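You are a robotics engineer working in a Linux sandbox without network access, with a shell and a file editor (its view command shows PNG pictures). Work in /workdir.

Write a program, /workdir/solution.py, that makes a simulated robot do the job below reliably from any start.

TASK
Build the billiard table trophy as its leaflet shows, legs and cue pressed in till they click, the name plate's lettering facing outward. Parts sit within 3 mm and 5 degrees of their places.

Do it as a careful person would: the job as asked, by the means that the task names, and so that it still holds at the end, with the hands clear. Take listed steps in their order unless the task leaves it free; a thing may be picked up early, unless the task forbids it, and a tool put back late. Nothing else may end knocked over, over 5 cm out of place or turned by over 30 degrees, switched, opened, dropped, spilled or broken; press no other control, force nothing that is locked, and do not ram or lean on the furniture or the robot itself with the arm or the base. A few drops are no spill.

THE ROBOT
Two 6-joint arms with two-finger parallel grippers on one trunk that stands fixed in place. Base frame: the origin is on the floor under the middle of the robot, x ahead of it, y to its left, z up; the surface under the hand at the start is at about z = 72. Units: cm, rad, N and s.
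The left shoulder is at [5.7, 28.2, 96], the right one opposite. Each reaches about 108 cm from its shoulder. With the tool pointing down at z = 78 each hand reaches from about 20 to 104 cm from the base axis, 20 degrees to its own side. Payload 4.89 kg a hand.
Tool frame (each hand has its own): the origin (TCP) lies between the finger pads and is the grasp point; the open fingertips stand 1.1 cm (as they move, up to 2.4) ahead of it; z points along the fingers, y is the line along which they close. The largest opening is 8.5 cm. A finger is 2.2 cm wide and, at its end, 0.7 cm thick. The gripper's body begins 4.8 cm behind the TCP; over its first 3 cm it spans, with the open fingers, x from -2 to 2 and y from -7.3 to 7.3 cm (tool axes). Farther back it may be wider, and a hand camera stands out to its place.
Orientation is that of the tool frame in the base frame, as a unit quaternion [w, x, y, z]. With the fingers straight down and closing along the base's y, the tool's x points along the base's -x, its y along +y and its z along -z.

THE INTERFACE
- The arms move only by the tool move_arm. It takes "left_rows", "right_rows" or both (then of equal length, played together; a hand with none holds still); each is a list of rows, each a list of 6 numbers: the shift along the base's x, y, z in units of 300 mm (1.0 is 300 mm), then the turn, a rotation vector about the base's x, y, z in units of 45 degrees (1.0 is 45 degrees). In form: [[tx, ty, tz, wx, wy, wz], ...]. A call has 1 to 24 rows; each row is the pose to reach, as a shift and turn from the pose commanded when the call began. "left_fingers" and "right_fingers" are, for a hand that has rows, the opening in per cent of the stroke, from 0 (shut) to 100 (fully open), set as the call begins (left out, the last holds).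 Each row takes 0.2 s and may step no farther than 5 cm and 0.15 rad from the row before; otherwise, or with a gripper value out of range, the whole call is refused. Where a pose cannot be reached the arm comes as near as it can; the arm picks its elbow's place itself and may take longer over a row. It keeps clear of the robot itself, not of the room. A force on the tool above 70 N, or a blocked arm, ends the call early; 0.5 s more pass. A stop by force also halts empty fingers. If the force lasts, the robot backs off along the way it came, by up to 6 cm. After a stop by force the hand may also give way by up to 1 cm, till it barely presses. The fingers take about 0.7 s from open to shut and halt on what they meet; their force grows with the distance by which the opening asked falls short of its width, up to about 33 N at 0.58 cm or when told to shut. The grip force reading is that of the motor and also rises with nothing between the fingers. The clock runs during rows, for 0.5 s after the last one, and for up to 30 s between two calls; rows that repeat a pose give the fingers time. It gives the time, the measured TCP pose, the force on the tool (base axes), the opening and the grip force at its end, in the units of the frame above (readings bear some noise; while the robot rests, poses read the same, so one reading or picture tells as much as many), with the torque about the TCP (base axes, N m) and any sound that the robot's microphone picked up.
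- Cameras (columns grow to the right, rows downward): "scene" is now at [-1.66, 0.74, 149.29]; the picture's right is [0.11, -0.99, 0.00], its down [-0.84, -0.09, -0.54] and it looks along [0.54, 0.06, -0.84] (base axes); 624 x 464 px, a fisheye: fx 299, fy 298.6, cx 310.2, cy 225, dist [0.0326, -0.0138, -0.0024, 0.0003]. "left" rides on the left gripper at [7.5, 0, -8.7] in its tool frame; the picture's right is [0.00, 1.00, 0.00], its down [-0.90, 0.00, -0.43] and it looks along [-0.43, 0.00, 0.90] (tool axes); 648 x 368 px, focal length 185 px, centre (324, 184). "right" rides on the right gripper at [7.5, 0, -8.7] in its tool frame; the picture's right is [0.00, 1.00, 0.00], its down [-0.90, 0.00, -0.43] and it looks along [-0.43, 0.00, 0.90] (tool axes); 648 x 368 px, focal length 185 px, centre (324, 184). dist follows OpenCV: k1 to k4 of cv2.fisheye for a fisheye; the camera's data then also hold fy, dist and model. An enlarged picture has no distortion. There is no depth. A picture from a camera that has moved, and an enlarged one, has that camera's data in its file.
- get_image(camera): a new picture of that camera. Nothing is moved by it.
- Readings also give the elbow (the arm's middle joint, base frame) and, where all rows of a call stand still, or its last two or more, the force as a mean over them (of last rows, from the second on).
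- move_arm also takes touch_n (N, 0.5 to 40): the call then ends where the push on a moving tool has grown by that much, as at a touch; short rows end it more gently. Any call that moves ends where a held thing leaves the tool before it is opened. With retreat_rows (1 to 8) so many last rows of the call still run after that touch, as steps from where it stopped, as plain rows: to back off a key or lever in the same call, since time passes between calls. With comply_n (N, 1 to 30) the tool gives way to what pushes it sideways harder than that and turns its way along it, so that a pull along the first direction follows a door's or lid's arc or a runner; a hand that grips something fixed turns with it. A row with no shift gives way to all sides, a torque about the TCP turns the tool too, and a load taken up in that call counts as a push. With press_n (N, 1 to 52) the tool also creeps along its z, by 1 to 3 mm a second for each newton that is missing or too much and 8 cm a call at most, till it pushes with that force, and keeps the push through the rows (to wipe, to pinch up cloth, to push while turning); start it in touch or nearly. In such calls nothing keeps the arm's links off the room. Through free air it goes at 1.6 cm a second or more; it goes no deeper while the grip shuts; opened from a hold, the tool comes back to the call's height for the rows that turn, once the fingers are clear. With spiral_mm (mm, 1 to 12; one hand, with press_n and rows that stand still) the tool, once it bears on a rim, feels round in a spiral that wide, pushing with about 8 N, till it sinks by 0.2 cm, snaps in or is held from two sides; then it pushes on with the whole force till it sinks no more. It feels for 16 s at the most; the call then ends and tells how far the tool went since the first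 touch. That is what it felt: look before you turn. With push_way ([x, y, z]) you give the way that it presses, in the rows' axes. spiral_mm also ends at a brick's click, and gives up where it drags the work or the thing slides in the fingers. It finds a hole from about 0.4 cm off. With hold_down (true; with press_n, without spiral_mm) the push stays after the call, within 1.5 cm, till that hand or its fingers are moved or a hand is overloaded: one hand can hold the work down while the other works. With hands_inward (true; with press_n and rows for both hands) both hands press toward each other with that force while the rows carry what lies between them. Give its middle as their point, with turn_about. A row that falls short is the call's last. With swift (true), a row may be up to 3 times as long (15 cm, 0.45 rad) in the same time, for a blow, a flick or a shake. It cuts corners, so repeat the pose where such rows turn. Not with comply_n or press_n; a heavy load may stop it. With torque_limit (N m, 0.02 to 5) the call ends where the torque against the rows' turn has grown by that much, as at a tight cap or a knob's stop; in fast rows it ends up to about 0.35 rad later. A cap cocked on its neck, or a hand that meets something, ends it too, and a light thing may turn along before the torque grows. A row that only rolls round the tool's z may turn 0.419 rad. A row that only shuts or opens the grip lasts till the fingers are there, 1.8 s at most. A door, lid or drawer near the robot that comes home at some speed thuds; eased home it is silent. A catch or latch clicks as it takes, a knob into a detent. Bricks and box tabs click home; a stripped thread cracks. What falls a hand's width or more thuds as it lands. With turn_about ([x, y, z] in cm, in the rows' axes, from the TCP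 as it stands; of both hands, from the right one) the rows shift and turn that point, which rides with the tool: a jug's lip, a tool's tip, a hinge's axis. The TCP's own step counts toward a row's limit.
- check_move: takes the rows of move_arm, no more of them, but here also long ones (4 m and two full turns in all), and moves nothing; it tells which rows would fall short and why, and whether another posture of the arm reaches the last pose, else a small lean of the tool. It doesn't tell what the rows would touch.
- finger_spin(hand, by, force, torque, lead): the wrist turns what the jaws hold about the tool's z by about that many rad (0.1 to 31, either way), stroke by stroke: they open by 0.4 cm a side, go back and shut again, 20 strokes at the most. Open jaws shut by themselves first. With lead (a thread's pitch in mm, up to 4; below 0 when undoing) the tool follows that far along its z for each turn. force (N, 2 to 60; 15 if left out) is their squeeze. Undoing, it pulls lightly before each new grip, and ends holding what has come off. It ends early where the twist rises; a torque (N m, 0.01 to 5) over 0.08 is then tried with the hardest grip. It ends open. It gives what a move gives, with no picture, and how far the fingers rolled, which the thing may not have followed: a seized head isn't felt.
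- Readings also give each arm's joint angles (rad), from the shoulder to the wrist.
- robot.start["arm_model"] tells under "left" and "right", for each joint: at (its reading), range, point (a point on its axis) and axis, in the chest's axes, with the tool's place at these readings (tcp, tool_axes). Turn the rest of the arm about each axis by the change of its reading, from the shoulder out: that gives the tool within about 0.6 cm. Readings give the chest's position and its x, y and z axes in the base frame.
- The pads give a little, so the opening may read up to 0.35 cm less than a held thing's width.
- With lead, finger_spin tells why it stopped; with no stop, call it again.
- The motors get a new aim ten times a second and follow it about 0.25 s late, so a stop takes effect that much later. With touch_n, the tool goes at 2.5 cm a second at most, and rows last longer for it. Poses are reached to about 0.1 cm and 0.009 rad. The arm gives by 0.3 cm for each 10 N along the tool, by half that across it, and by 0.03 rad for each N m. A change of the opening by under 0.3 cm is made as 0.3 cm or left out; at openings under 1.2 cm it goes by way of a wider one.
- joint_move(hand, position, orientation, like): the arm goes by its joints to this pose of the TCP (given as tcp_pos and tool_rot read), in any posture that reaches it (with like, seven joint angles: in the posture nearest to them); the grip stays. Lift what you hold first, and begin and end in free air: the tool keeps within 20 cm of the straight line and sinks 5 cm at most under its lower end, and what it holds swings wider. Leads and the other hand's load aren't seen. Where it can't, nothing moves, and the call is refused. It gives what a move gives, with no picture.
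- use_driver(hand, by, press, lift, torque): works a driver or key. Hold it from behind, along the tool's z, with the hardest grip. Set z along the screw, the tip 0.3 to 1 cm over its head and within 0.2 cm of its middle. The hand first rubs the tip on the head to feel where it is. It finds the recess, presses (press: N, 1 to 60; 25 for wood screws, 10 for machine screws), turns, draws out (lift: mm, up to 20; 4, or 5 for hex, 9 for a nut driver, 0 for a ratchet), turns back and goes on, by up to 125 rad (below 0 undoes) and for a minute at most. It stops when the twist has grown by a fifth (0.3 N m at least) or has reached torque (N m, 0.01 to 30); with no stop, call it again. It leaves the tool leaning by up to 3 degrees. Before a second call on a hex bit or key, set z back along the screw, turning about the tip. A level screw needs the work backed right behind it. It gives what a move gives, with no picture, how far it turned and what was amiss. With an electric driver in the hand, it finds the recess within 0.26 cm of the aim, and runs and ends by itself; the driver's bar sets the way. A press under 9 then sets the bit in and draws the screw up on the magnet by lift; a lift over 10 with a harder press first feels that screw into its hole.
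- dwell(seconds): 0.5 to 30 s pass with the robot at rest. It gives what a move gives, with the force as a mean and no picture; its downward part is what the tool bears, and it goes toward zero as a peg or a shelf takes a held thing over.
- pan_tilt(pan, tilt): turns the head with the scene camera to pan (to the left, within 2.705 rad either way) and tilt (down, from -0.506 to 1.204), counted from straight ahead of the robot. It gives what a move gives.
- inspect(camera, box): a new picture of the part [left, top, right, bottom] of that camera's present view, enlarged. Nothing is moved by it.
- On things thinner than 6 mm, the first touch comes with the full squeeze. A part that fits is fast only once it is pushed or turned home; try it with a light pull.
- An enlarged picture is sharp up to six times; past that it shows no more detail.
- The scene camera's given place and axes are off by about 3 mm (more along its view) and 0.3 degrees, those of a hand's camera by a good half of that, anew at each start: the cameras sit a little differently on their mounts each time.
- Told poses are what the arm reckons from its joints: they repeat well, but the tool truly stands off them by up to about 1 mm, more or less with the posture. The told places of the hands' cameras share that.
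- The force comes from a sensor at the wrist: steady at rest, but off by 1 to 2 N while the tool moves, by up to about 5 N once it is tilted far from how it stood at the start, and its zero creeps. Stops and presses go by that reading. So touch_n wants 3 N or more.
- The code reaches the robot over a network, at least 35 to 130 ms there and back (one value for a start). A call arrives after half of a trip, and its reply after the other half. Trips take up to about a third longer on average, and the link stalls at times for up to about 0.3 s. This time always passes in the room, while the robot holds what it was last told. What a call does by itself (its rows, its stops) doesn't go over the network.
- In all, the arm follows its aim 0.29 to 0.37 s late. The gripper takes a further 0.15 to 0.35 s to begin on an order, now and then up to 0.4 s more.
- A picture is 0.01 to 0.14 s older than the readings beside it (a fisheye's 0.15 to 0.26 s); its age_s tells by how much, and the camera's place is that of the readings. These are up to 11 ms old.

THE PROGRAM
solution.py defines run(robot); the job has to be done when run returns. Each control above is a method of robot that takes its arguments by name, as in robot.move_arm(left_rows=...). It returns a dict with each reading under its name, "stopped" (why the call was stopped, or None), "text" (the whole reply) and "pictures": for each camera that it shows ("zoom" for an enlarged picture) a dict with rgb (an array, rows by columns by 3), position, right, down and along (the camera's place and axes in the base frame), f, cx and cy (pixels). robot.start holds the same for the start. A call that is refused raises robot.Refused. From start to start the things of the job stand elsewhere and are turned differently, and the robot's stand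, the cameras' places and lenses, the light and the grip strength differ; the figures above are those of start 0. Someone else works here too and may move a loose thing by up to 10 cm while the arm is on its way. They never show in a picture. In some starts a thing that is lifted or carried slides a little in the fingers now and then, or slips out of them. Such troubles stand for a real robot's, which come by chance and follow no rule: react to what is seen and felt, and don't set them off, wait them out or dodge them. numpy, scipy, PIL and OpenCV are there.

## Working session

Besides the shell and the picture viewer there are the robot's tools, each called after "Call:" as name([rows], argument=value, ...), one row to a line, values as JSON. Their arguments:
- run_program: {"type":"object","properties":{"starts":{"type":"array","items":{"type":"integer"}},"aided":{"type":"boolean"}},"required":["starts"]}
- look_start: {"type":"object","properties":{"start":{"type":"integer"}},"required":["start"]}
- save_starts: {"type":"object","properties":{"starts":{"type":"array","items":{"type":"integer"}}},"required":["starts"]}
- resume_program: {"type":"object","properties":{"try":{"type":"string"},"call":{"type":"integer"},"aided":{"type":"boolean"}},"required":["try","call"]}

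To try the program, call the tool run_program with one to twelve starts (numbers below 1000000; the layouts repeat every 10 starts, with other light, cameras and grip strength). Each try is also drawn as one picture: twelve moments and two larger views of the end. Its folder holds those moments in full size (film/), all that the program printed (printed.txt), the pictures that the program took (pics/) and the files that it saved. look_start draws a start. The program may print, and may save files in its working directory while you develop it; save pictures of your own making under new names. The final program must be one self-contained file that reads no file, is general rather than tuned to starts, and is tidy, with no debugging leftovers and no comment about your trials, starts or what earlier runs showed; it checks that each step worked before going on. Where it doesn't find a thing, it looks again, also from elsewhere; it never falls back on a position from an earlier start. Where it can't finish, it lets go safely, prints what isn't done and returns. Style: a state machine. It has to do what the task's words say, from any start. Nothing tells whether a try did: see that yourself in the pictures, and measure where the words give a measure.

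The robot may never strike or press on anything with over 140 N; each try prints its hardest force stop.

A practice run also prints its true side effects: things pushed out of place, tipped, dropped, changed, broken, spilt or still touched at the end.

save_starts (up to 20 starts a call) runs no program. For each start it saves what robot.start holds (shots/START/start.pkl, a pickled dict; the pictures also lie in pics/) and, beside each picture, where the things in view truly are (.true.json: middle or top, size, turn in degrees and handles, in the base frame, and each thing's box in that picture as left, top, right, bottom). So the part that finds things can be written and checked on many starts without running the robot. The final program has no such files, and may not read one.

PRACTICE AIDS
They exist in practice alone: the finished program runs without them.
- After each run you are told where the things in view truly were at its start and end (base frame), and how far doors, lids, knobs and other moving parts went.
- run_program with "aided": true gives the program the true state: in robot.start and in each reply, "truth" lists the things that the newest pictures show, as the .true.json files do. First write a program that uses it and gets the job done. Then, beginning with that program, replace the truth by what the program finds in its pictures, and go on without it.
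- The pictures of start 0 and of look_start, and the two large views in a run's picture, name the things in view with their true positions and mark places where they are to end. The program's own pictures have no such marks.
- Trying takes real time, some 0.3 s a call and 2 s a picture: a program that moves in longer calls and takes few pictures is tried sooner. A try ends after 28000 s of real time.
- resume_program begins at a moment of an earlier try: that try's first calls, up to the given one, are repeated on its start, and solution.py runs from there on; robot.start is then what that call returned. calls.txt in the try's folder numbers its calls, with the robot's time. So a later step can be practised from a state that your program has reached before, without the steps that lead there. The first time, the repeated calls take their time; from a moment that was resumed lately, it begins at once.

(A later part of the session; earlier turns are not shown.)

```bash
cd /workdir; for r in runs/042_*; do echo $r $(grep -c 'HEARD snap' $r/log.txt); done; cat lg.sh; ./lg.sh 042_start77 70
```

```text
runs/042_start68 5
runs/042_start69 5
runs/042_start70 5
runs/042_start71 5
runs/042_start72 5
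runs/042_start73 5
runs/042_start74 5
runs/042_start75 5
runs/042_start76 5
runs/042_start77 5
#!/bin/bash
# short log of a run: lg.sh RUN [max lines]
grep -E "FAULT|!!|found|study |way out \[[^0]|way out \[0\.[0-9]|nudged|STOP|HEARD|== (CHOOSE .*[a-z]|REVIEW|SURVEY|PRESS|TURN)|placed|pressed" runs/$1*/log.txt | sed -E 's/^ *([0-9]+) +[0-9.]+ +/\1 /; s/moved \[.*//; s/  +/ /g' | awk '!(/== CHOOSE/ && substr($0,index($0,"=="))==last){print} /== CHOOSE/{last=substr($0,index($0,"=="))}' | cut -c1-130 | head -${2:-60}
0 == SURVEY 
28 == CHOOSE rear left leg
56 placed (-0.03 -0.07 0.14 | -0.3 -0.0 -0.0) merit 0.71 [-0.07 0.03 0.14]
56 == PRESS 
61 HEARD snap
62 pressed True felt 0.05
66 placed (-0.00 -0.02 0.02 | -0.1 0.1 -0.1) merit 0.59 [-0.02 0. 0.02]
66 == CHOOSE rear right leg
71 !! no free grip from here
71 !! the leg has to be moved first
100 found leg (43.66 13.47 73.02 | 0.2 89.0 0.2) 0.66
104 study leg (43.65 13.45 72.99 | 45.7 87.1 45.8) 0.69 
133 placed (-0.09 -0.05 0.18 | 0.1 -0.1 -0.0) merit 0.88 [-0.05 0.08 0.18]
133 == PRESS 
138 HEARD snap
139 pressed True felt 0.04
143 placed (-0.03 -0.04 0.03 | -0.3 0.2 -0.0) merit 0.61 [-0.04 0.03 0.03]
143 == CHOOSE front left leg
143 !! the leg has to be moved first
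170 found leg (43.57 21.49 73.06 | -0.3 89.0 0.0) 0.66
174 study leg (43.56 21.51 72.98 | 46.0 87.1 46.2) 0.70 
204 placed (0.02 -0.04 0.12 | -0.5 0.1 -0.0) merit 0.78 [-0.04 -0.02 0.12]
204 == PRESS 
211 HEARD snap
212 pressed True felt 0.08
216 placed (-0.01 -0.05 0.05 | -0.4 0.2 -0.1) merit 0.56 [-0.05 0.01 0.05]
216 == CHOOSE front right leg
216 !! the leg has to be moved first
224 nudged [-12.35 -0.02 -0. ] -0.01 [-0.1, -0.3, 0.2]
235 found leg (57.15 6.35 73.06 | 0.2 89.0 121.7) 0.73
239 study leg (57.18 6.35 72.99 | 46.1 87.1 167.6) 0.77 
270 placed (-0.01 -0.03 0.15 | -0.2 0.1 -0.0) merit 0.86 [-0.03 0.01 0.15]
270 == PRESS 
277 HEARD snap
278 pressed True felt 0.03
282 placed (-0.02 -0.05 0.03 | -0.4 0.1 -0.0) merit 0.63 [-0.05 0.02 0.03]
282 == CHOOSE rear beam
310 placed (0.05 0.01 0.01 | 0.2 -0.1 -0.3) merit 0.66 [ 0.05 -0.05 -0.01 -0.03 -0.05 0.02]
310 == CHOOSE front beam
310 == REVIEW 
345 placed (-0.00 -0.02 0.02 | 0.1 -0.3 0.1) merit 0.62 [-0.04 0. -0.02 -0.01 0. 0.06]
345 == CHOOSE left slate
369 placed (0.01 0.02 -0.02 | 0.3 -0.0 0.1) merit 0.81 [-0.02 0.01 -0.04 -0.02 0. 0. ]
369 == CHOOSE right slate
399 placed (-0.01 -0.04 -0.03 | -0.8 -0.0 0.2) merit 0.94 [-0.03 0. 0.04 -0.04 0.03 -0.09]
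399 == CHOOSE middle slate
429 placed (-0.02 -0.05 0.01 | -0.5 0.1 -0.1) merit 0.95 [-0.05 0.03 0.05 -0.05 0.01 -0.04]
429 == CHOOSE left rail
458 placed (0.02 -0.01 0.07 | 0.2 -0.8 0.0) merit 0.82 [-0.02 0.01 0.01 -0.02 0.01 0.13]
458 == CHOOSE right rail
485 placed (-0.00 -0.03 0.03 | 0.4 -0.6 0.2) merit 0.80 [-0. -0.05 -0.02 -0. -0.01 0.07]
485 == CHOOSE rear rail
516 placed (0.00 -0.05 -0.04 | -0.2 0.4 0.2) merit 0.86 [ 0.07 0.01 0.01 0.02 0.01 -0.09]
516 == CHOOSE front rail
543 placed (0.02 0.01 -0.01 | 0.1 -0.4 0.1) merit 0.79 [-0. -0.01 -0.07 0.01 -0.01 0.06]
543 == CHOOSE white ball
543 !! no free grip
554 !! not found
554 == SURVEY 
569 study white ball (103.97 62.14 71.66 | 0.0 0.0 0.0) 0.13 
589 found white ball (105.83 54.17 73.11 | -0.0 -0.0 0.0) 0.40
593 study white ball (108.83 54.58 73.31 | 0.0 -0.0 0.0) 0.08 
615 found white ball (78.45 -9.08 73.10 | -0.0 -0.0 -0.1) 0.71
619 study white ball (78.47 -9.05 73.08 | 0.0 -0.0 -0.1) 0.55 
647 placed (0.00 -0.01 -0.00 | 0.0 0.0 0.0) merit 0.56 [-0.01 -0. -0. ]
647 == CHOOSE red ball
674 placed (-0.02 -0.06 -0.00 | 0.0 -0.0 -0.0) merit 0.68 [-0.06 0.02 -0. ]
674 == CHOOSE yellow ball
702 placed (-0.03 -0.06 -0.00 | -0.0 0.0 0.0) merit 0.86 [-0.06 0.02 -0. ]
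702 == CHOOSE cue
```

View /workdir/runs/042_start77/film.png

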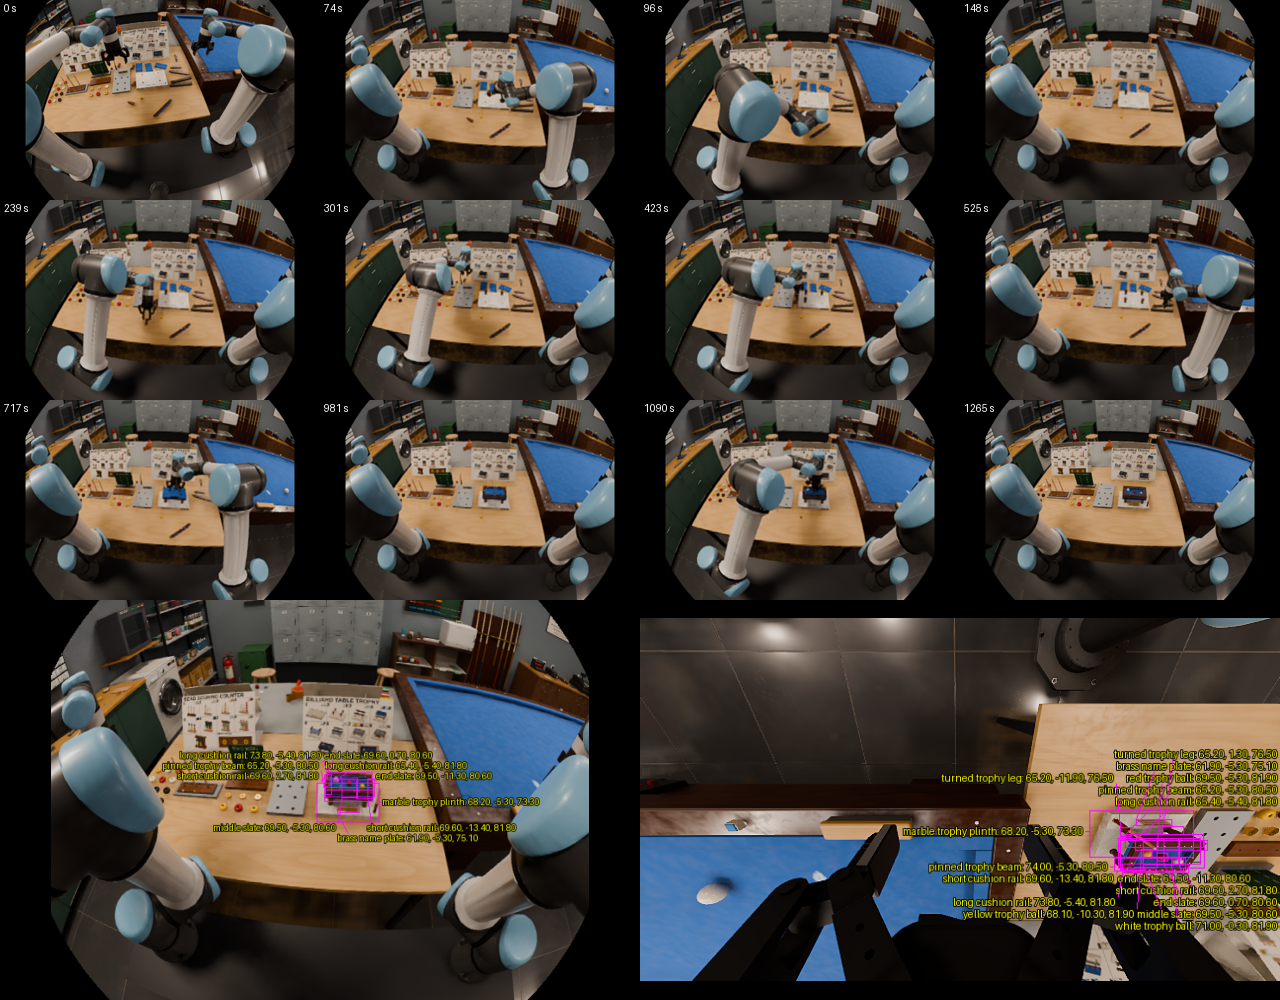

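```bash
cd /workdir; awk '$1>=543 && $1<=622' runs/042_start77/log.txt | cut -c1-190 | head -70; cat src/e_world.py
```

```text
543 890.9   work q 0.85 moved (0.05 0.00 -0.01 | -0.1 -0.1 0.0)
543 890.9   placed (0.02 0.01 -0.01 | 0.1 -0.4 0.1) merit 0.79 [-0.   -0.01 -0.07  0.01 -0.01  0.06]
543 890.9 == CHOOSE white ball
543 890.9 == CHOOSE white ball
543 890.9 !! no free grip
543 890.9 == SEARCH 
543 890.9   vantage [108.36  60.16  72.  ] left (93.73 58.52 86.00 | 180.0 0.0 -22.5)
554 921.1   doubt white ball (97.43 67.12 73.10 | -0.0 0.0 -0.0) 0.17
554 921.1   doubt white ball (104.60 71.55 73.10 | 0.0 -0.0 -0.1) 0.16
554 921.1   doubt white ball (97.39 63.74 73.10 | -0.0 -0.0 -0.0) 0.16
554 921.1 == CHOOSE white ball
554 921.1 !! not found
554 921.1 == SURVEY 
565 932.2    nut(68 31 73)84 whl(108 61 73)39
565 932.2 == CHOOSE white ball
565 932.2 == STUDY 
569 945.8   studied 0.05 0.13
569 945.8   rested (102.70 62.21 73.06 | 15.1 1.1 0.1) 0.16
569 945.8   study white ball (103.97 62.14 71.66 | 0.0 0.0 0.0) 0.13 moved [-4.08  0.76 -1.44] 0.00
569 945.8 == SEARCH 
569 945.8   vantage [108.05  61.38  72.  ] left (93.43 60.31 86.00 | -180.0 0.0 -91.8)
579 950.8   doubt white ball (106.80 64.85 73.11 | -0.0 -0.0 -0.0) 0.17
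579 950.8   doubt white ball (103.96 64.57 73.10 | 0.0 -0.0 -0.0) 0.16
579 950.8   doubt white ball (104.01 65.30 73.10 | -0.0 -0.0 -0.0) 0.15
579 950.8   doubt white ball (98.12 64.41 73.10 | 0.0 0.0 0.0) 0.14
579 950.8 == CHOOSE white ball
579 950.8 == SEARCH 
579 950.8   vantage [98. 40. 72.] left (95.45 41.95 86.00 | -180.0 0.0 -102.9)
589 955.0   found white ball (105.83 54.17 73.11 | -0.0 -0.0 0.0) 0.40
589 955.0 == CHOOSE white ball
589 955.0 == STUDY 
593 965.5   studied 0.06 0.08
593 965.5   rested (109.06 54.67 73.06 | -0.0 -14.6 0.0) 0.09
593 965.5   study white ball (108.83 54.58 73.31 | 0.0 -0.0 0.0) 0.08 moved [3.   0.41 0.2 ] 0.00
593 965.5 == SEARCH 
593 965.5   vantage [105.83  54.17  72.  ] left (94.14 54.48 86.00 | -180.0 0.0 -95.4)
604 974.7   doubt white ball (106.93 59.88 73.10 | 0.0 -0.0 -0.0) 0.18
604 974.7   doubt white ball (108.60 62.13 73.10 | 0.0 -0.0 -0.0) 0.16
604 974.7   doubt white ball (106.93 60.01 73.10 | 0.0 -0.0 -0.0) 0.16
604 974.7 == CHOOSE white ball
604 974.7 == SEARCH 
604 974.7   vantage [ 79. -14.  72.] right (80.96 -13.61 86.00 | -180.0 0.0 -168.9)
615 985.9   found white ball (78.45 -9.08 73.10 | -0.0 -0.0 -0.1) 0.71
615 985.9 == CHOOSE white ball
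615 985.9 == STUDY 
619 993.8   studied 0.55 0.57
619 993.8   rested (78.47 -9.05 73.07 | 6.7 -13.6 -0.8) 0.55
619 993.8   study white ball (78.47 -9.05 73.08 | 0.0 -0.0 -0.1) 0.55 moved [ 0.02  0.03 -0.03] 0.00
619 993.8 == CHOOSE white ball
619 993.8   pick right white ball (78.72 -9.05 74.94 | 180.0 12.0 -0.0) cost 5.21
619 993.8 == APPROACH 
# ---------------------------------------------------------------------------- what stands where

UPRIGHT = (0, 0, 0)
ROLLS = [(roll, 0, 0) for roll in deg([0, 90, -90, 180])]
LIES = {
    # how a kind may lie; the first way is the usual one
    'leg': [(0, deg(89), 0)],
    'cue': [(0, deg(92), 0)],
    'plate': [ROLLS[2], UPRIGHT],
    'beam': ROLLS[:2],
    'short rail': ROLLS,
    'long rail': ROLLS,
}
STOCK = [
    # groups of kinds that look alike: how many there are of each, and the least merit to believe in one
    {'plinth': (1, 0.35)},
    {'holder': (1, 0.35)},
    {'leaflet': (2, 0.12)},
    {'score board': (1, 0.18)},
    {'bar': (1, 0.3)},
    {'abacus': (1, 0.2)},
    {'middle slate': (1, 0.35), 'end slate': (2, 0.35)},
    {'beam': (2, 0.4)},
    {'long rail': (2, 0.4)},
    {'short rail': (2, 0.4)},
    {'leg': (4, 0.4)},
    {'cue': (1, 0.4)},
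    {'plate': (1, 0.5)},
    {'white ball': (1, 0.45), 'red ball': (1, 0.5), 'yellow ball': (1, 0.55),
     'white bead': (2, 0.5), 'red bead': (2, 0.5), 'yellow bead': (2, 0.5), 'nut': (3, 0.45)},
]
SMALL_STRAYS = ('white bead', 'red bead', 'yellow bead', 'nut')
LEAST_MERIT = {kind: least for group in STOCK for kind, (_, least) in group.items()}
IN_HOLDER = {
    'leg': [flat(x, y, 0.6) for x, y in HOLDER_LEG_HOLES],
    'cue': [flat(-5, 11.9, 0.6)],
    'plate': [flat(1.15, 7, 0.4)],
    **{kind: [flat(x, y, HOLDER_TOP + 0.85) for x, y in HOLDER_BALL_HOLES] for kind in BALLS},
}
SEATS = {'holder': IN_HOLDER, 'plinth': {'plate': [flat(0, SLOT_Y, 1.2)]}}


class World:
    """The things found so far."""

    def __init__(self):
        self.things = []
        self.refuted = []
        self.area = REACHED_AREA

    def named(self, *kinds):
        return [thing for thing in self.things if thing.kind in kinds]

    def but(self, *left_out):
        return [thing for thing in self.things if thing not in left_out]

    def obstacles(self, *left_out):
        """All that is in the way, with the bench and the billiard table at its right."""
        edge = self.area[0, 1] - 1
        fixed = Solids([pose((90, 0, BENCH_Z - 10)), pose((130, edge - 40, BENCH_Z - 1))], [(80, 150, 10), (80, 40, 10)], [BOX] * 2)
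        return fixed + solids_of(self.but(*left_out))

    def seats(self, kind):
        """The holes and slots that take a thing of this kind: what they are in, and the thing as it would sit there."""
        return [(base, Thing(kind, base.pose @ seat)) for base in self.named(*SEATS) for seat in SEATS[base.kind].get(kind, [])]

    def clashes(self, thing, *left_out):
        """Whether the thing would be where another one is, other than in a seat."""
        bases = [base for base, seated in self.seats(thing.kind) if np.linalg.norm(seated.middle - thing.middle) < 1]
        return overlaps(thing, self.but(*bases, *left_out))

    def sweep(self, eye):
        """Spots that cover the bench; first those with the most that is hidden from the eye."""
        corners, solids = [self.area[0] + 10, (98, 58)], solids_of(self.things)
        points = bench_grid(corners, 2.0).reshape(-1, 3) + Z
        hidden = points[solids.hide(points, eye) & (solids.distances(points).min(0, initial=9) > 0.5)]
        spots = bench_grid(corners, 22).reshape(-1, 3)
        return sorted(spots, key=lambda spot: -np.sum(np.abs(hidden - spot).max(1) < 11))

    def forget_moved(self, view, things):
        """Drops those of the things that the view does not show where they were."""
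        for thing in things:
            found = judged(thing.kind, thing.pose, [view], [0.3, 0.3, 0.1, 0.01, 0.01, 0.02], self.but(thing))
            if found.seen > 0.6 and found.merit < (0.55 if thing.shape.size < 10 else 0.3) * thing.merit:
                note('  gone', thing.kind, thing.pose, found.merit)  # DBG
                self.things.remove(thing)

    def candidates(self, kind, view, area, count, fallen, near):
        """What may be things of this kind; a fallen one is also sought aloft, if the view is from near by."""
        def weighed(things):
            for thing in things:
                thing.merit *= 1 if not fallen or novelty(thing, view, self.things)[0] > 0.2 else 0.5
            return [thing for thing in things if not self.clashes(thing)]

        found = weighed(search(kind, view, area, self.things, count, fallen))
        if fallen and near and kind not in BALLS and all(thing.merit < 0.6 for thing in found):
            found += weighed(search_aloft(kind, view, area, self.things, 30))
        return found

    def discover(self, view, area, only=None, fallen=()):
        """Adds the missing things that the view shows, in a seat or within the area; gives the doubtful ones.

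        The kinds named as fallen may lie in any way.
        """
        doubtful = []
        for group in STOCK:
            missing = {kind: count - len(self.named(kind)) for kind, (count, _) in group.items()}
            kinds = [kind for kind in group if missing[kind] > 0]
            if only and not set(kinds) & set(only):
                continue
            seated = [judged(kind, seat.pose, [view], [0.2, 0.2, 0.05, 0.01, 0.01, 0.01], self.things)
                      for kind in kinds for _, seat in self.seats(kind)]
            found = sum((self.candidates(kind, view, area, 4 * missing[kind] + 16, kind in fallen, bool(only)) for kind in kinds), [])
            for thing in sorted(seated + found, key=lambda thing: -thing.merit - 0.15 * (thing in seated)):
                count, least = group[thing.kind]
                refuted = sum(old.kind == thing.kind and change_between(old.pose, thing.pose) < 2.5 for old in self.refuted)
                if thing.merit > 0.1 and len(self.named(thing.kind)) < count and not self.clashes(thing):
                    thing.doubted = thing.kind in fallen and thing not in seated
                    sure = thing.merit > least - 0.15 * (thing in seated) - 0.1 * thing.doubted and refuted < (2 if only else 1)
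                    (self.things if sure else doubtful).append(thing)
                    if (only or not sure) and (sure or thing.kind in fallen and len(doubtful) < 5): note('  found' if sure else '  doubt', thing.kind, thing.pose, thing.merit)  # DBG
        return doubtful
```

```bash
cd /workdir; cat src/d_find.py
```

```text
# ---------------------------------------------------------------------------- finding things

@dataclass(eq=False)
class Thing:
    kind: str
    pose: np.ndarray
    merit: float = 0.0
    seen: float = 0.0
    exact: bool = False         # measured from close by
    doubted: bool = False       # it may lie otherwise than it seems, and wants another look
    hemmed: bool = False        # no grip has room to spare, so one that may brush a neighbour is tried

    @property
    def shape(self):
        return SHAPES[self.kind]

    @property
    def solids(self):
        return self.shape.solids.at(self.pose)

    @property
    def middle(self):
        return carry(self.pose, self.shape.middle)

    @property
    def points(self):
        return carry(self.pose, self.shape.points)

    @property
    def thin(self):
        return self.kind == 'plate' and bool(abs(self.pose[2, 1]) > 0.995)

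    @property
    def toppled(self):
        """Whether it has to be turned over before it can be put in."""
        return self.kind in ONE_WAY_UP and self.pose[2, 2] < 0.7


def solids_of(things):
    return sum((thing.solids for thing in things), Solids())


def resting(kind, turn=(0, 0, 0)):
    """The pose of a thing turned so, with its middle over the origin and its lowest point on z = 0."""
    T = pose(turn=turn) @ pose(-SHAPES[kind].middle)
    return shifted(T, -carry(T, SHAPES[kind].points)[:, 2].min() * Z)


@lru_cache(maxsize=None)
def probes(kind, sight):
    """Points that must show a model's colours, and pairs of points that lie across its outline."""
    shape, rng = SHAPES[kind], np.random.default_rng(0)
    eye = shape.middle + 1e5 * unit(sight)
    facing, colours = shape.skin[:, 3:6] @ unit(sight), shape.skin[:, 6].astype(int)
    shown = (facing > 0.25) & ~shape.solids.hide(shape.skin[:, :3] + 0.15 * shape.skin[:, 3:6], eye)
    share = shown * facing / np.sqrt(np.bincount(colours, shown)[colours] + 1) + 1e-9
    skin = shape.skin[rng.choice(len(share), 64, p=share / share.sum())]
    rim = shape.outline(eye)
    across = unit(np.cross(rim[:, 3:6], sight))
    across *= np.sign(dot(across, rim[:, 6:9]))[:, None] * grid_step(kind)
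    outside = ~shape.solids.hide(rim[:, :3] + across - 3 * shape.size * unit(sight), eye)
    pick = rng.permutation(np.flatnonzero(outside))[:48]
    return skin[:, :3], skin[:, 6].astype(int), (rim[:, :3] - 0.7 * across)[pick], (rim[:, :3] + across)[pick]


def grid_step(kind):
    return float(np.clip(np.sort(SHAPES[kind].high - SHAPES[kind].low)[1] / 6, 0.4, 1.0))


def bench_grid(area, step):
    """Points on the bench's level over an area, given by its lowest and highest x and y."""
    xs, ys = np.meshgrid(*(frange(low, high, step) for low, high in zip(*area)))
    return np.stack([xs, ys, np.full(xs.shape, BENCH_Z)], -1)


def bench_area(view):
    """The part of the bench that the arms reach, from its front and right edges on."""
    points = bench_grid(REACHED_AREA, 1.0)
    bare = cv2.morphologyEx((view.match(points, BENCH) > 0.7).astype(np.uint8), cv2.MORPH_OPEN, np.ones((5, 5)))
    labels = cv2.connectedComponents(bare)[1]
    top = points[labels == 1 + np.bincount(labels.ravel(), minlength=2)[1:].argmax()]
    return np.array([top[:, :2].min(0), REACHED_AREA[1]]) if len(top) > 300 else REACHED_AREA


def seeds(kind, view, area, heights, blockers):
    """Points so high over the area where the view shows the kind's main colour."""
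    points = bench_grid(area, grid_step(kind))[:, :, None] + np.outer(heights, Z)
    hits = view.match(points, SHAPES[kind].colour).astype(np.float32)
    points = points[cv2.dilate(hits, np.ones((3, 3)), iterations=1 + (kind == 'cue')).reshape(hits.shape) > 0.45]
    return points[~blockers.hide(points + 3 * (view.eye - points) / (view.eye - points)[:, 2:], view.eye)]


def proposals(kind, turns, middles, view):
    """Poses with the model's middle on one of the points, lying in one of these ways; those that suit the view best first."""
    shape = SHAPES[kind]
    rests = [T @ pose(-shape.middle) for T in turns]
    extent = np.linalg.norm(carry(rests[0], shape.points)[:, :2], axis=1).max()
    swing = 0.3 if kind in FACING_THE_ROBOT else np.pi
    yaws = [0.0] if extent < 2 else frange(-swing, swing, min(0.25, 1.5 * grid_step(kind) / extent))[1:] - np.pi / 2
    patches = np.rint(3 * unit(view.eye - middles)[:, :2]) @ [1, 10]
    found = [np.zeros((0, 6))]
    for patch in np.unique(patches):
        places = middles[patches == patch]
        toward = unit(view.eye - places.mean(0))
        for yaw, (way, rest) in product(yaws, enumerate(rests)):
            T = flat(0, 0, 0, yaw) @ rest
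            skin, colours, inner, outer = probes(kind, tuple(np.rint(3 * toward @ T[:3, :3])))
            skin, inner, outer = carry(T, skin), carry(T, inner), carry(T, outer)
            at = places[view.match(places[:, None] + skin[:12], colours[:12]).mean(1) > 0.35][:, None]
            score = view.match(at + skin, colours).mean(1) * view.contrast(at + inner, at + outer).mean(1)
            found.append(Shape.rows(np.column_stack([score, at[:, 0]]), [yaw, way])[score > 0.15])
    found = np.vstack(found)
    while len(found):
        _, x, y, z, yaw, way = found[found[:, 0].argmax()]
        yield flat(x, y, z, yaw) @ rests[int(way)]
        apart = np.linalg.norm(found[:, 1:4] - (x, y, z), axis=1) > max(1.3, 0.35 * extent)
        found = found[apart | (np.cos(found[:, 4] - yaw) < 0.93) | (found[:, 5] != way)]


def support_level(thing, others):
    """The height of the highest flat top under the thing's middle."""
    level = BENCH_Z
    for other in others:
        if other.kind in SUPPORTS and other is not thing:
            x, y, _ = carry(inv(other.pose), thing.middle)
            if abs(x) < other.shape.high[0] + 0.1 and abs(y) < other.shape.high[1] + 0.1:
                level = max(level, other.pose[2, 3] + other.shape.high[2])
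    return level


def ball_at_rest(ball, eye, obstacles):
    """The ball's pose, moved along the line of sight to the level at which it neither floats nor sinks in."""
    toward = eye - ball.middle
    levels = BENCH_Z + ball.shape.radius + np.array([0] + [SHAPES[kind].high[2] for kind in SUPPORTS])
    places = ball.middle + np.outer(np.append(0, levels - ball.middle[2]) / toward[2], toward)
    misfits = np.abs(obstacles.distances(places).min(0) - ball.shape.radius)
    return ball.pose if misfits[0] < 0.35 else pose(places[misfits.argmin()])


def judged(kind, guess, views, sigma, others, frame=None):
    """The model fitted from this guess, with a merit for its edges and colours.

    A frame is given for a held part, whose colours count less in the shade of the hand.
    """
    shape = SHAPES[kind]
    blockers = solids_of(others)
    blockers = blockers.only(blockers.distances(np.linspace(carry(guess, shape.middle), views[0].eye, 25)).min(1) < shape.size + 3)
    fit = fit_shape(shape, guess, views, sigma, blockers, frame)
    thing, matches, shares = Thing(kind, fit.pose), [], []
    for view in views:
        skin, colours = probes(kind, tuple(np.rint(3 * unit(view.eye - thing.middle) @ fit.pose[:3, :3])))[:2]
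        skin = carry(fit.pose, skin)
        shown = view.shows(view.project(skin)) & ~(blockers + view.blockers).hide(skin + 0.2 * unit(view.eye - skin), view.eye)
        matches += list(view.match(skin[shown], colours[shown]))
        shares.append(shown.mean())
    thing.seen = min(fit.seen, 1.2 * max(shares))
    if len(matches) > 5:
        colours = np.mean(matches) if frame is None else 0.5 + 0.5 * np.mean(matches)
        thing.merit = fit.quality ** 1.5 * colours * min(1.0, 0.2 + 1.5 * thing.seen)
    return thing


def lies_along(thing, leans):
    """Poses with the thing's long axis much as it is, either end ahead and in each way that the kind may lie."""
    x, y, z = thing.pose[:3, thing.shape.long]
    for lean, end, turn in product(leans, (0, np.pi), LIES.get(thing.kind, [UPRIGHT])):
        ahead, left, _ = pose(turn=turn)[:3, thing.shape.long]
        lying = flat(0, 0, 0, end - np.arctan2(left, ahead)) @ pose(turn=turn) @ pose(-thing.shape.middle)
        yield flat(*thing.middle, np.arctan2(y, x)) @ pose(turn=(0, lean - np.arctan2(z, np.hypot(x, y)), 0)) @ lying


def half_turned(thing):
    """The thing's pose with its ends the other way round."""
    return flat(*thing.middle, np.pi) @ pose(-thing.middle) @ thing.pose


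def studied(thing, views, others):
    """The thing as views from several sides show it, whichever way up it lies and however it leans."""
    def best_of(guesses, slack):
        sigma = slack * np.array([1, 1, 1, 0.12, 0.12, 0.08])
        return max((judged(thing.kind, guess, views, sigma, others) for guess in guesses), key=lambda fit: fit.merit)

    found = best_of([thing.pose, *lies_along(thing, (0, -0.35, 0.35))], 0.9)
    found = best_of([found.pose, *lies_along(found, [0])], 0.6)
    found = best_of([shifted(found.pose, way * found.pose[:3, thing.shape.long]) for way in frange(-3.6, 3.6, 0.9)], 0.4)
    found = best_of([found.pose, *lies_along(found, [0])], 0.3)
    plain = best_of([thing.pose], 0.3)
    note('  studied', plain.merit, found.merit)  # DBG
    found = found if found.merit > 1.1 * plain.merit else plain
    rested = judged(thing.kind, settled(found, views[0].eye, others).pose, views, [0.3, 0.3, 0.02, 0.003, 0.003, 0.03], others)
    note('  rested', rested.pose, rested.merit)  # DBG
    return rested if rested.merit > 0.8 * found.merit and thing.kind not in BALLS else found


def lettering(view, T, heights, obstacles):
    """The share of dark marks between these heights, on the face that the plate turns to the camera."""
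    x, z = np.meshgrid(frange(-3, 3, 0.04), frange(*heights, 0.04))
    points = carry(T, np.stack([x, np.full(x.shape, 0.16 * np.sign(carry(inv(T), view.eye)[1])), z], -1))
    face = view.sample(view.image[..., 0], view.project(points))
    dark = face < 0.85 * cv2.morphologyEx(face, cv2.MORPH_CLOSE, np.ones((1, 11))) - 3
    points = (points + 0.3 * unit(view.eye - points)).reshape(-1, 3)
    shown = ~(obstacles.near(T[:3, 3], 20) + view.blockers).hide(points, view.eye) & view.shows(view.project(points))
    return dark.ravel()[shown].sum() / max(shown.sum(), dark.size / 3)


def read_plate(view, T, obstacles):
    """The plate's pose, turned so that the lettering is where the model has it: on the upper part of its -y face."""
    upper, lower = (lettering(view, T, heights, obstacles) for heights in ((2.5, 3.5), (0.3, 1.3)))
    note('  lettering', upper, lower, carry(inv(T), view.eye))  # DBG
    lettered = max(upper, lower) > 0.05
    if lettered and lower > upper:
        T = T @ pose(SHAPES['plate'].high[2] * Z, np.pi * Y)
    return T if lettered == (carry(inv(T), view.eye)[1] < 0) else T @ flat(0, 0, 0, np.pi)


def overlaps(thing, others):
    """Whether the thing would be in a place where another one is."""
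    if thing.kind == 'leaflet' and any(o.kind == thing.kind and np.linalg.norm(o.middle - thing.middle) < 35 for o in others):
        return True
    near = solids_of(other for other in others if other is not thing).near(thing.middle, thing.shape.size)
    if not len(near.kinds):
        return False
    core = thing.middle + 0.5 * (thing.points - thing.middle)
    return np.mean(near.distances(core).min(0) < -0.05) > 0.1 or np.mean(near.distances(thing.points).min(0) < -0.5) > 0.05


def settled(thing, eye, others):
    """The thing as it lies on what is under it, seen in the same direction from the eye."""
    under = solids_of(others).near(thing.middle, thing.shape.size + 3)
    levels = frange(BENCH_Z, thing.middle[2] + 4, 0.12)
    for _ in range(3):
        points, middle = thing.points[::len(thing.points) // 150 + 1], thing.middle
        columns = (points * [1, 1, 0])[:, None] + (levels - 0.2)[:, None] * Z
        inside = under.distances(columns.reshape(-1, 3)).min(0, initial=1).reshape(len(points), -1) < -0.19
        floor = np.where(inside, levels, BENCH_Z).max(1)
        x, y, _ = (points - middle).T
        rises = np.column_stack([np.ones(len(x)), y, -x])
        lift, *tilt = linprog([1, 0, 0], -rises, points[:, 2] - floor, bounds=[(None, None), both(0.3), both(0.3)]).x
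        toward = eye - middle
        thing = Thing(thing.kind, pose(middle + toward * lift / toward[2], (*tilt, 0)) @ pose(-middle) @ thing.pose)
    return thing


def search(kind, view, area, others, count, fallen):
    """Things of this kind on the bench or on a flat top; with fallen, also turned over or propped on others."""
    tops = sorted({BENCH_Z} | {round(o.points[:, 2].max(), 1) for o in others if o.kind in SUPPORTS})
    tall = solids_of(other for other in others if other.shape.size > 10) + view.blockers
    small = solids_of(other for other in others if other.kind not in SUPPORTS)
    size, lies = SHAPES[kind].size, LIES.get(kind, [UPRIGHT])
    sigma = np.array([1.3, 1.3, 0, 0, 0, 1.5 / size]) * grid_step(kind) + [0, 0, 0.05, 0.003, 0.003, 0]
    bases = [BENCH_Z] + [top for top in tops[-1:] if fallen and top > BENCH_Z + 5]
    found = []
    for base, turn in product(bases, lies if fallen else lies[:1]):
        middles = seeds(kind, view, area, [base - BENCH_Z + carry(resting(kind, turn), SHAPES[kind].middle)[2]], tall)
        for guess in islice(proposals(kind, [pose(turn=turn)], middles, view), count):
            thing = Thing(kind, guess)
            toward = view.eye - thing.middle
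            for top in [top for top in tops if abs(top - base) < 3] if size < 10 else [base]:
                level = Thing(kind, shifted(guess, toward * (top - base) / toward[2]))
                if abs(support_level(level, others) - top) < 0.3 and not overlaps(level, others):
                    found.append(judged(kind, level.pose, [view], sigma, others))
            if fallen and kind not in BALLS and np.mean(small.distances(thing.points).min(0, initial=1) < 0.4) < 0.5:
                propped = settled(thing, view.eye, others)
                if 0.25 < propped.middle[2] - thing.middle[2] < max(3.5, 0.6 * size):
                    found.append(judged(kind, propped.pose, [view], sigma + [0, 0, 0.25, 0.06, 0.06, 0], others))
    return found


def search_aloft(kind, view, area, others, count):
    """Things of this kind that lean on others or are caught on them, at any height and slant."""
    shape, known = SHAPES[kind], solids_of(others).near(np.append(np.mean(area, 0), BENCH_Z), np.ptp(area))
    middles = seeds(kind, view, area, np.arange(2, 13, 2), view.blockers)
    room = np.concatenate([known.distances(some).min(0, initial=99) for some in np.array_split(middles, 20)])
    along = flat(0, 0, 0, -np.pi / 2 * (shape.long == 1))
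    rolls = (0, -0.55, 0.55) if 'slate' in kind or kind == 'plate' else (0,)
    turns = [pose(turn=slant * Y) @ pose(turn=roll * X) @ along @ pose(turn=lie)
             for lie, slant, roll in product(LIES.get(kind, [UPRIGHT])[:2], (0, 0.45, 0.9), rolls)]
    guesses = islice(proposals(kind, turns, middles[(room > 0) & (room < 0.6 * shape.size + 1)], view), 10 * count)
    found = sorted((Thing(kind, guess) for guess in guesses), key=lambda thing: -novelty(thing, view, others)[1])[:count]
    for slack in (1, 0.4):
        sigma = slack * np.array([0.7, 0.7, 1.0, 0.15, 0.15, 0.1])
        found = sorted((judged(kind, thing.pose, [view], sigma, others) for thing in found), key=lambda thing: -thing.merit)[:8]
    return [thing for thing in found if thing.merit > 0.45 and novelty(thing, view, others)[0] > 0.3
            and thing.points[:, 2].min() > BENCH_Z - 0.8 and known.distances(thing.points).min(initial=9) < 0.8]


def novelty(thing, view, others):
    """How much of the thing's colours the view shows that no known thing of the same colour accounts for.

    It is given as a share of what such a thing usually shows, and as a solid angle, less what does not match.
    """
    skin, alike = thing.shape.skin[::3], solids_of(other for other in others if other.shape.colour == thing.shape.colour)
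    rays = carry(thing.pose, skin[:, :3]) - view.eye
    facing = np.maximum(-dot(skin[:, 3:6] @ thing.pose[:3, :3].T, unit(rays)), 0)
    matches = view.match(view.eye + rays, skin[:, 6].astype(int)) > 0.5
    new = matches & ~alike.hide(view.eye + 3 * rays, view.eye, -0.3)
    return 4 * np.mean(facing * new), (facing / dot(rays, rays)) @ (new - 2.0 * ~matches)


SUPPORTS = ('plinth', 'holder', 'middle slate', 'end slate', 'bar')
FACING_THE_ROBOT = ('leaflet', 'abacus')
REACHED_AREA = np.array([(15.0, -65.0), (114.0, 80.0)])
```

```bash
cd /workdir; head -12 runs/042_start77/log.txt | cut -c1-900; grep -n "leaflet" src/b_shapes.py src/g_plan.py src/i_build.py | cut -c1-220; sed -n '544,606p' runs/042_start77/calls.txt | grep -v inspect | cut -c1-150; cat pv.py; ls runs/042_start77/pics | head -20
```

```text
  0   0.0 == SURVEY 
 11  10.6    plh(68 -5 73)84 hor(73 19 73)75 let(102 -5 85)63 let(117 66 85)47 scd(82 38 80)42 bar(75 38 73)89 abs(70 61 81)44 ene(86 4 72)98 ene(84 -16 72)97 mie(84 -5 72)94 bem(65 -30 74)89 bem(60 -28 74)87 lol(41 -11 73)86 lol(73 -30 73)85 shl(94 -32 73)89 shl(80 -29 73)82 leg(48 11 73)84 leg(91 22 73)73 leg(86 9 73)70 leg(66 9 73)61 cue(85 24 80)85 ple(79 17 74)82 yel(52 3 73)99 rel(88 29 73)90 nut(68 38 72)88 nut(68 45 72)87 red(61 38 73)83 yed(61 45 73)82 yed(61 31 73)81 red(81 77 73)78 whd(75 77 73)67 whl(108 60 73)46
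 11  10.6 == CALIBRATE 
 19  57.5   drifts [ 0.02 -0.   -0.03  0.01  0.    0.01 -0.03 -0.01  0.02  0.    0.01 -0.01] cost 31.36
 19  57.5   camera left (0.01 -0.14 -0.24 | 0.1 0.0 -0.0) (68.22 -5.27 72.01 | -0.1 0.0 -89.9) [0.99 0.99 0.98 0.99]
 28  79.2   drifts [ 0.02  0.01 -0.01  0.01 -0.    0.   -0.02 -0.02  0.01 -0.01  0.02 -0.  ] cost 25.00
 28  79.2   camera right (-0.11 0.04 -0.11 | -0.2 -0.0 -0.1) (68.20 -5.34 72.02 | 0.0 -0.1 -89.9) [0.99 0.99 0.88 1.  ]
 28  79.2 == CHOOSE rear left leg
 28  79.2   pick left leg (47.40 9.18 74.73 | 180.0 -45.0 59.9) cost 0.75
 28  79.2 == APPROACH 
 32  90.1   turned 0.25
 32  90.1   near leg (50.02 13.77 73.06 | -0.2 89.0 -120.1) merit 0.72 moved [ 0.01  0.06 -0.02] free 0.71 [-0.    0.   -0.01]
src/b_shapes.py:328:    'leaflet': Shape(1.0).box(both(21), (0, 0.3), (0, 29.7), PALE, pose((0, 0, 0.2), (-deg(30), 0, 0))).done(),
src/i_build.py:43:        self.rig, self.world, self.steps = Rig(robot), World(), leaflet_steps()
544 915.6 s move_arm
545 921.1 s move_arm
555 928.9 s move_arm
556 930.0 s move_arm
557 931.1 s pan_tilt
558 932.2 s dwell
566 940.2 s move_arm
568 945.8 s move_arm
570 950.8 s move_arm
580 955.0 s move_arm
590 959.9 s move_arm
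592 965.5 s move_arm
594 972.2 s move_arm
595 974.7 s move_arm
605 981.0 s move_arm
606 985.9 s move_arm
"""pv.py RUN call call ... : montage of the program's pictures -> /tmp/m.png (sN = N-th survey overview)"""
import sys
from dbg import picfile,rundir
from PIL import Image,ImageDraw
r=sys.argv[1]; ims=[]
for c in sys.argv[2:]:
    im=Image.open(picfile(r,int(c))).convert('RGB')
    if im.height>400: im=im.crop((0,100,624,468))
    ImageDraw.Draw(im).text((3,3),c,fill=(0,255,0)); ims.append(im)
cols=2; M=Image.new('RGB',(648*cols,368*((len(ims)+1)//cols)))
for k,i in enumerate(ims): M.paste(i,((k%cols)*648,(k//cols)*368))
M.save('/tmp/m.png')
000_left.json
000_left.png
000_right.json
000_right.png
000_scene.json
000_scene.png
006_zoom.json
006_zoom.png
007_zoom.json
007_zoom.png
008_zoom.json
008_zoom.png
009_zoom.json
009_zoom.png
010_zoom.json
010_zoom.png
011_zoom.json
011_zoom.png
012_zoom.json
012_zoom.png
```

```bash
cd /workdir; grep -n "def hand_balls" -B2 -A22 src/*.py | cut -d- -f3- | cut -c1-200; grep -n "def hand_points" -A16 src/*.py | cut -d- -f3-| cut -c1-200; grep -n "^def hand_shapes" -A26 src/*.py | cut -d- -f3-| cut -c1-200;  grep -n "^def room_for" -A55 src/g_plan.py | cut -d- -f2-| cut -c1-200
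```

```text
src/g_plan.py:87:def hand_balls(arm, tool, width, posture=None):
    return np.vstack([hand_at(tool, width), (posture or arm.posture(tool)).links])


def released(width):
    """The opening at which the fingers are clear of a part this wide."""
    return min(width + 0.5, STROKE)


def strain(posture):
    return 0.5 * max(0, posture.stretch - 76) + 3 * max(0, abs(posture.spin) - 2.6)


def tightness(room):
    return 5 * max(0.0, 0.6 - room)


def grips(thing):
    """Ways to close on the part: cost, pose of the tool, opening, width and the part's pose in the hand."""
    axes = np.vstack([thing.pose[:3, :3].T, -thing.pose[:3, :3].T])
    up = Z if thing.kind in BALLS + TURNED else axes[axes[:, 2].argmax()]
    floor, found = (thing.points @ up).min() + max(0, BENCH_Z - thing.points[:, 2].min()), []
    lies = thing.kind in TURNED and thing.pose[2, 2] < 0.7
src/f_arm.py:35:def hand_points(width):
    """Points all over the hand, each with the room that it wants round it."""
    return np.vstack([Shape.rows(shape.points, [room]) for shape, room in zip(hand_shapes(width), (0, 0.25, 0.4))])


def hand_solids(tool, width):
    return sum((shape.solids for shape in hand_shapes(round(width, 1))), Solids()).at(tool)


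def oriented(place, yaw, tilt=(0, 0, 0)):
    """The tool pointing down, turned by yaw and then tilted by a level rotation vector."""
    return pose(place, tilt) @ flat(0, 0, 0, yaw) @ DOWN


def yaw_and_tilt(T):
    axis = np.cross(-Z, T[:3, 2])
    tilt = unit(axis) * np.arctan2(np.linalg.norm(axis), -T[2, 2])
src/f_arm.py:16:def hand_shapes(width):
    """Models of the fingers, of the links and body, and of the camera, in the tool's frame."""
    tip, gap = tip_ahead(width), width / 2
    fingers, body, camera = Shape(0.28), Shape(0.7), Shape(0.7)
    for frame in (np.eye(4), flat(0, 0, 0, np.pi)):
        fingers.box(both(1.1), (gap, gap + 0.7), (tip - 3.8, tip), BLACK, frame)
        fingers.box(both(0.75), (gap + 0.7, gap + 1.35), (tip - 3.0, tip - 0.7), BLACK, frame)
        body.box(both(1.0), (gap + 0.6, gap + 2.0), (tip - 3.9, tip - 3.0), BLACK, frame)
        body.box(both(1.4), (gap + 0.6, gap + 3.2), (tip - 5.6, tip - 3.9), BLACK, frame)
        body.box(both(1.4), (3.0, max(6.3, gap + 3.1)), (-9.0, tip - 5.4), BLACK, frame)
        knuckle = frame @ pose((0, 1.27, -7.7), (-np.arcsin((gap - 0.57) / 5.75), 0, 0))
        body.box(both(1.95), both(0.55), (2.0, 6.3), BLACK, knuckle)
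    body.box(both(2.0), both(3.8), (-7.8, -4.8), BLACK).box(both(3.3), both(4.0), (-10.2, -7.8), BLACK)
    body.lathe(0, 0, [(-19, 3.9), (-10.2, 3.9)], BLACK).box((-5.4, -3.5), both(1.8), (-12, -8.2), BLACK)
    camera.box((6.6, 9.8), both(1.4), (-11.4, -8.2), BLACK).box((3.5, 7), both(1.4), (-12.5, -10.5), BLACK)
    return fingers.done(), body.done(), camera.done()


@lru_cache(maxsize=None)
def hand_points(width):
    """Points all over the hand, each with the room that it wants round it."""
    return np.vstack([Shape.rows(shape.points, [room]) for shape, room in zip(hand_shapes(width), (0, 0.25, 0.4))])


def hand_solids(tool, width):
    return sum((shape.solids for shape in hand_shapes(round(width, 1))), Solids()).at(tool)

378:def room_for(arm, T, load, obstacles):
    """The room round the arm and its load (balls in the tool's frame); over the bench, some is kept for things not known."""
    posture = arm.posture(T)
    balls = np.vstack([np.column_stack([carry(T, load[:, :3]), load[:, 3]]), posture.links])
    return obstacles.clearance(balls), (balls[:, 2] - balls[:, 3]).min() - BENCH_Z - 2.4, 20 * (UPPER_ARM + FOREARM - 0.3 - posture.stretch)


def route(arm, start, goal, load, obstacles):
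    """Corners of a low, free path for the arm and its load, and what room it lacks."""
    def room(T):
        return min(room_for(arm, T, load, obstacles))

    def lack(corners, worst):
        most = 0.0
        for A, B in zip([start] + corners, corners):
            for T in arm.between(A, B, 2.0, 0.2):
                wanted = min([1.8] + [free - 0.15 + 0.25 * change_between(T, end) for end, free in ends])
                most = max(most, wanted - room(T))
                if most >= worst:
                    return most
        return most

    ends = [(start, room(start)), (goal, room(goal))]
    low, best = min(start[2, 3], goal[2, 3]), ([goal], np.inf)
    for rise, pull in sorted(product(range(0, 33, 3), (0, 10, 22)), key=lambda way: way[0] + 0.8 * way[1]):
        up, over = (within_reach(arm, raised(T, low + rise - T[2, 3])) if T[2, 3] < low + rise - 0.5 else None for T in (start, goal))
        corners = [up, over, goal]
        if pull:
            way = arm.between(start if up is None else up, goal if over is None else over, 2.0)
            corners.insert(1, shifted(way[len(way) // 2], -pull * X))
        corners = [corner for corner in corners if corner is not None]
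        lacking = lack(corners, best[1])
        if lacking < best[1]:
            best = corners, lacking
        if lacking <= 0:
            break
    return best
```

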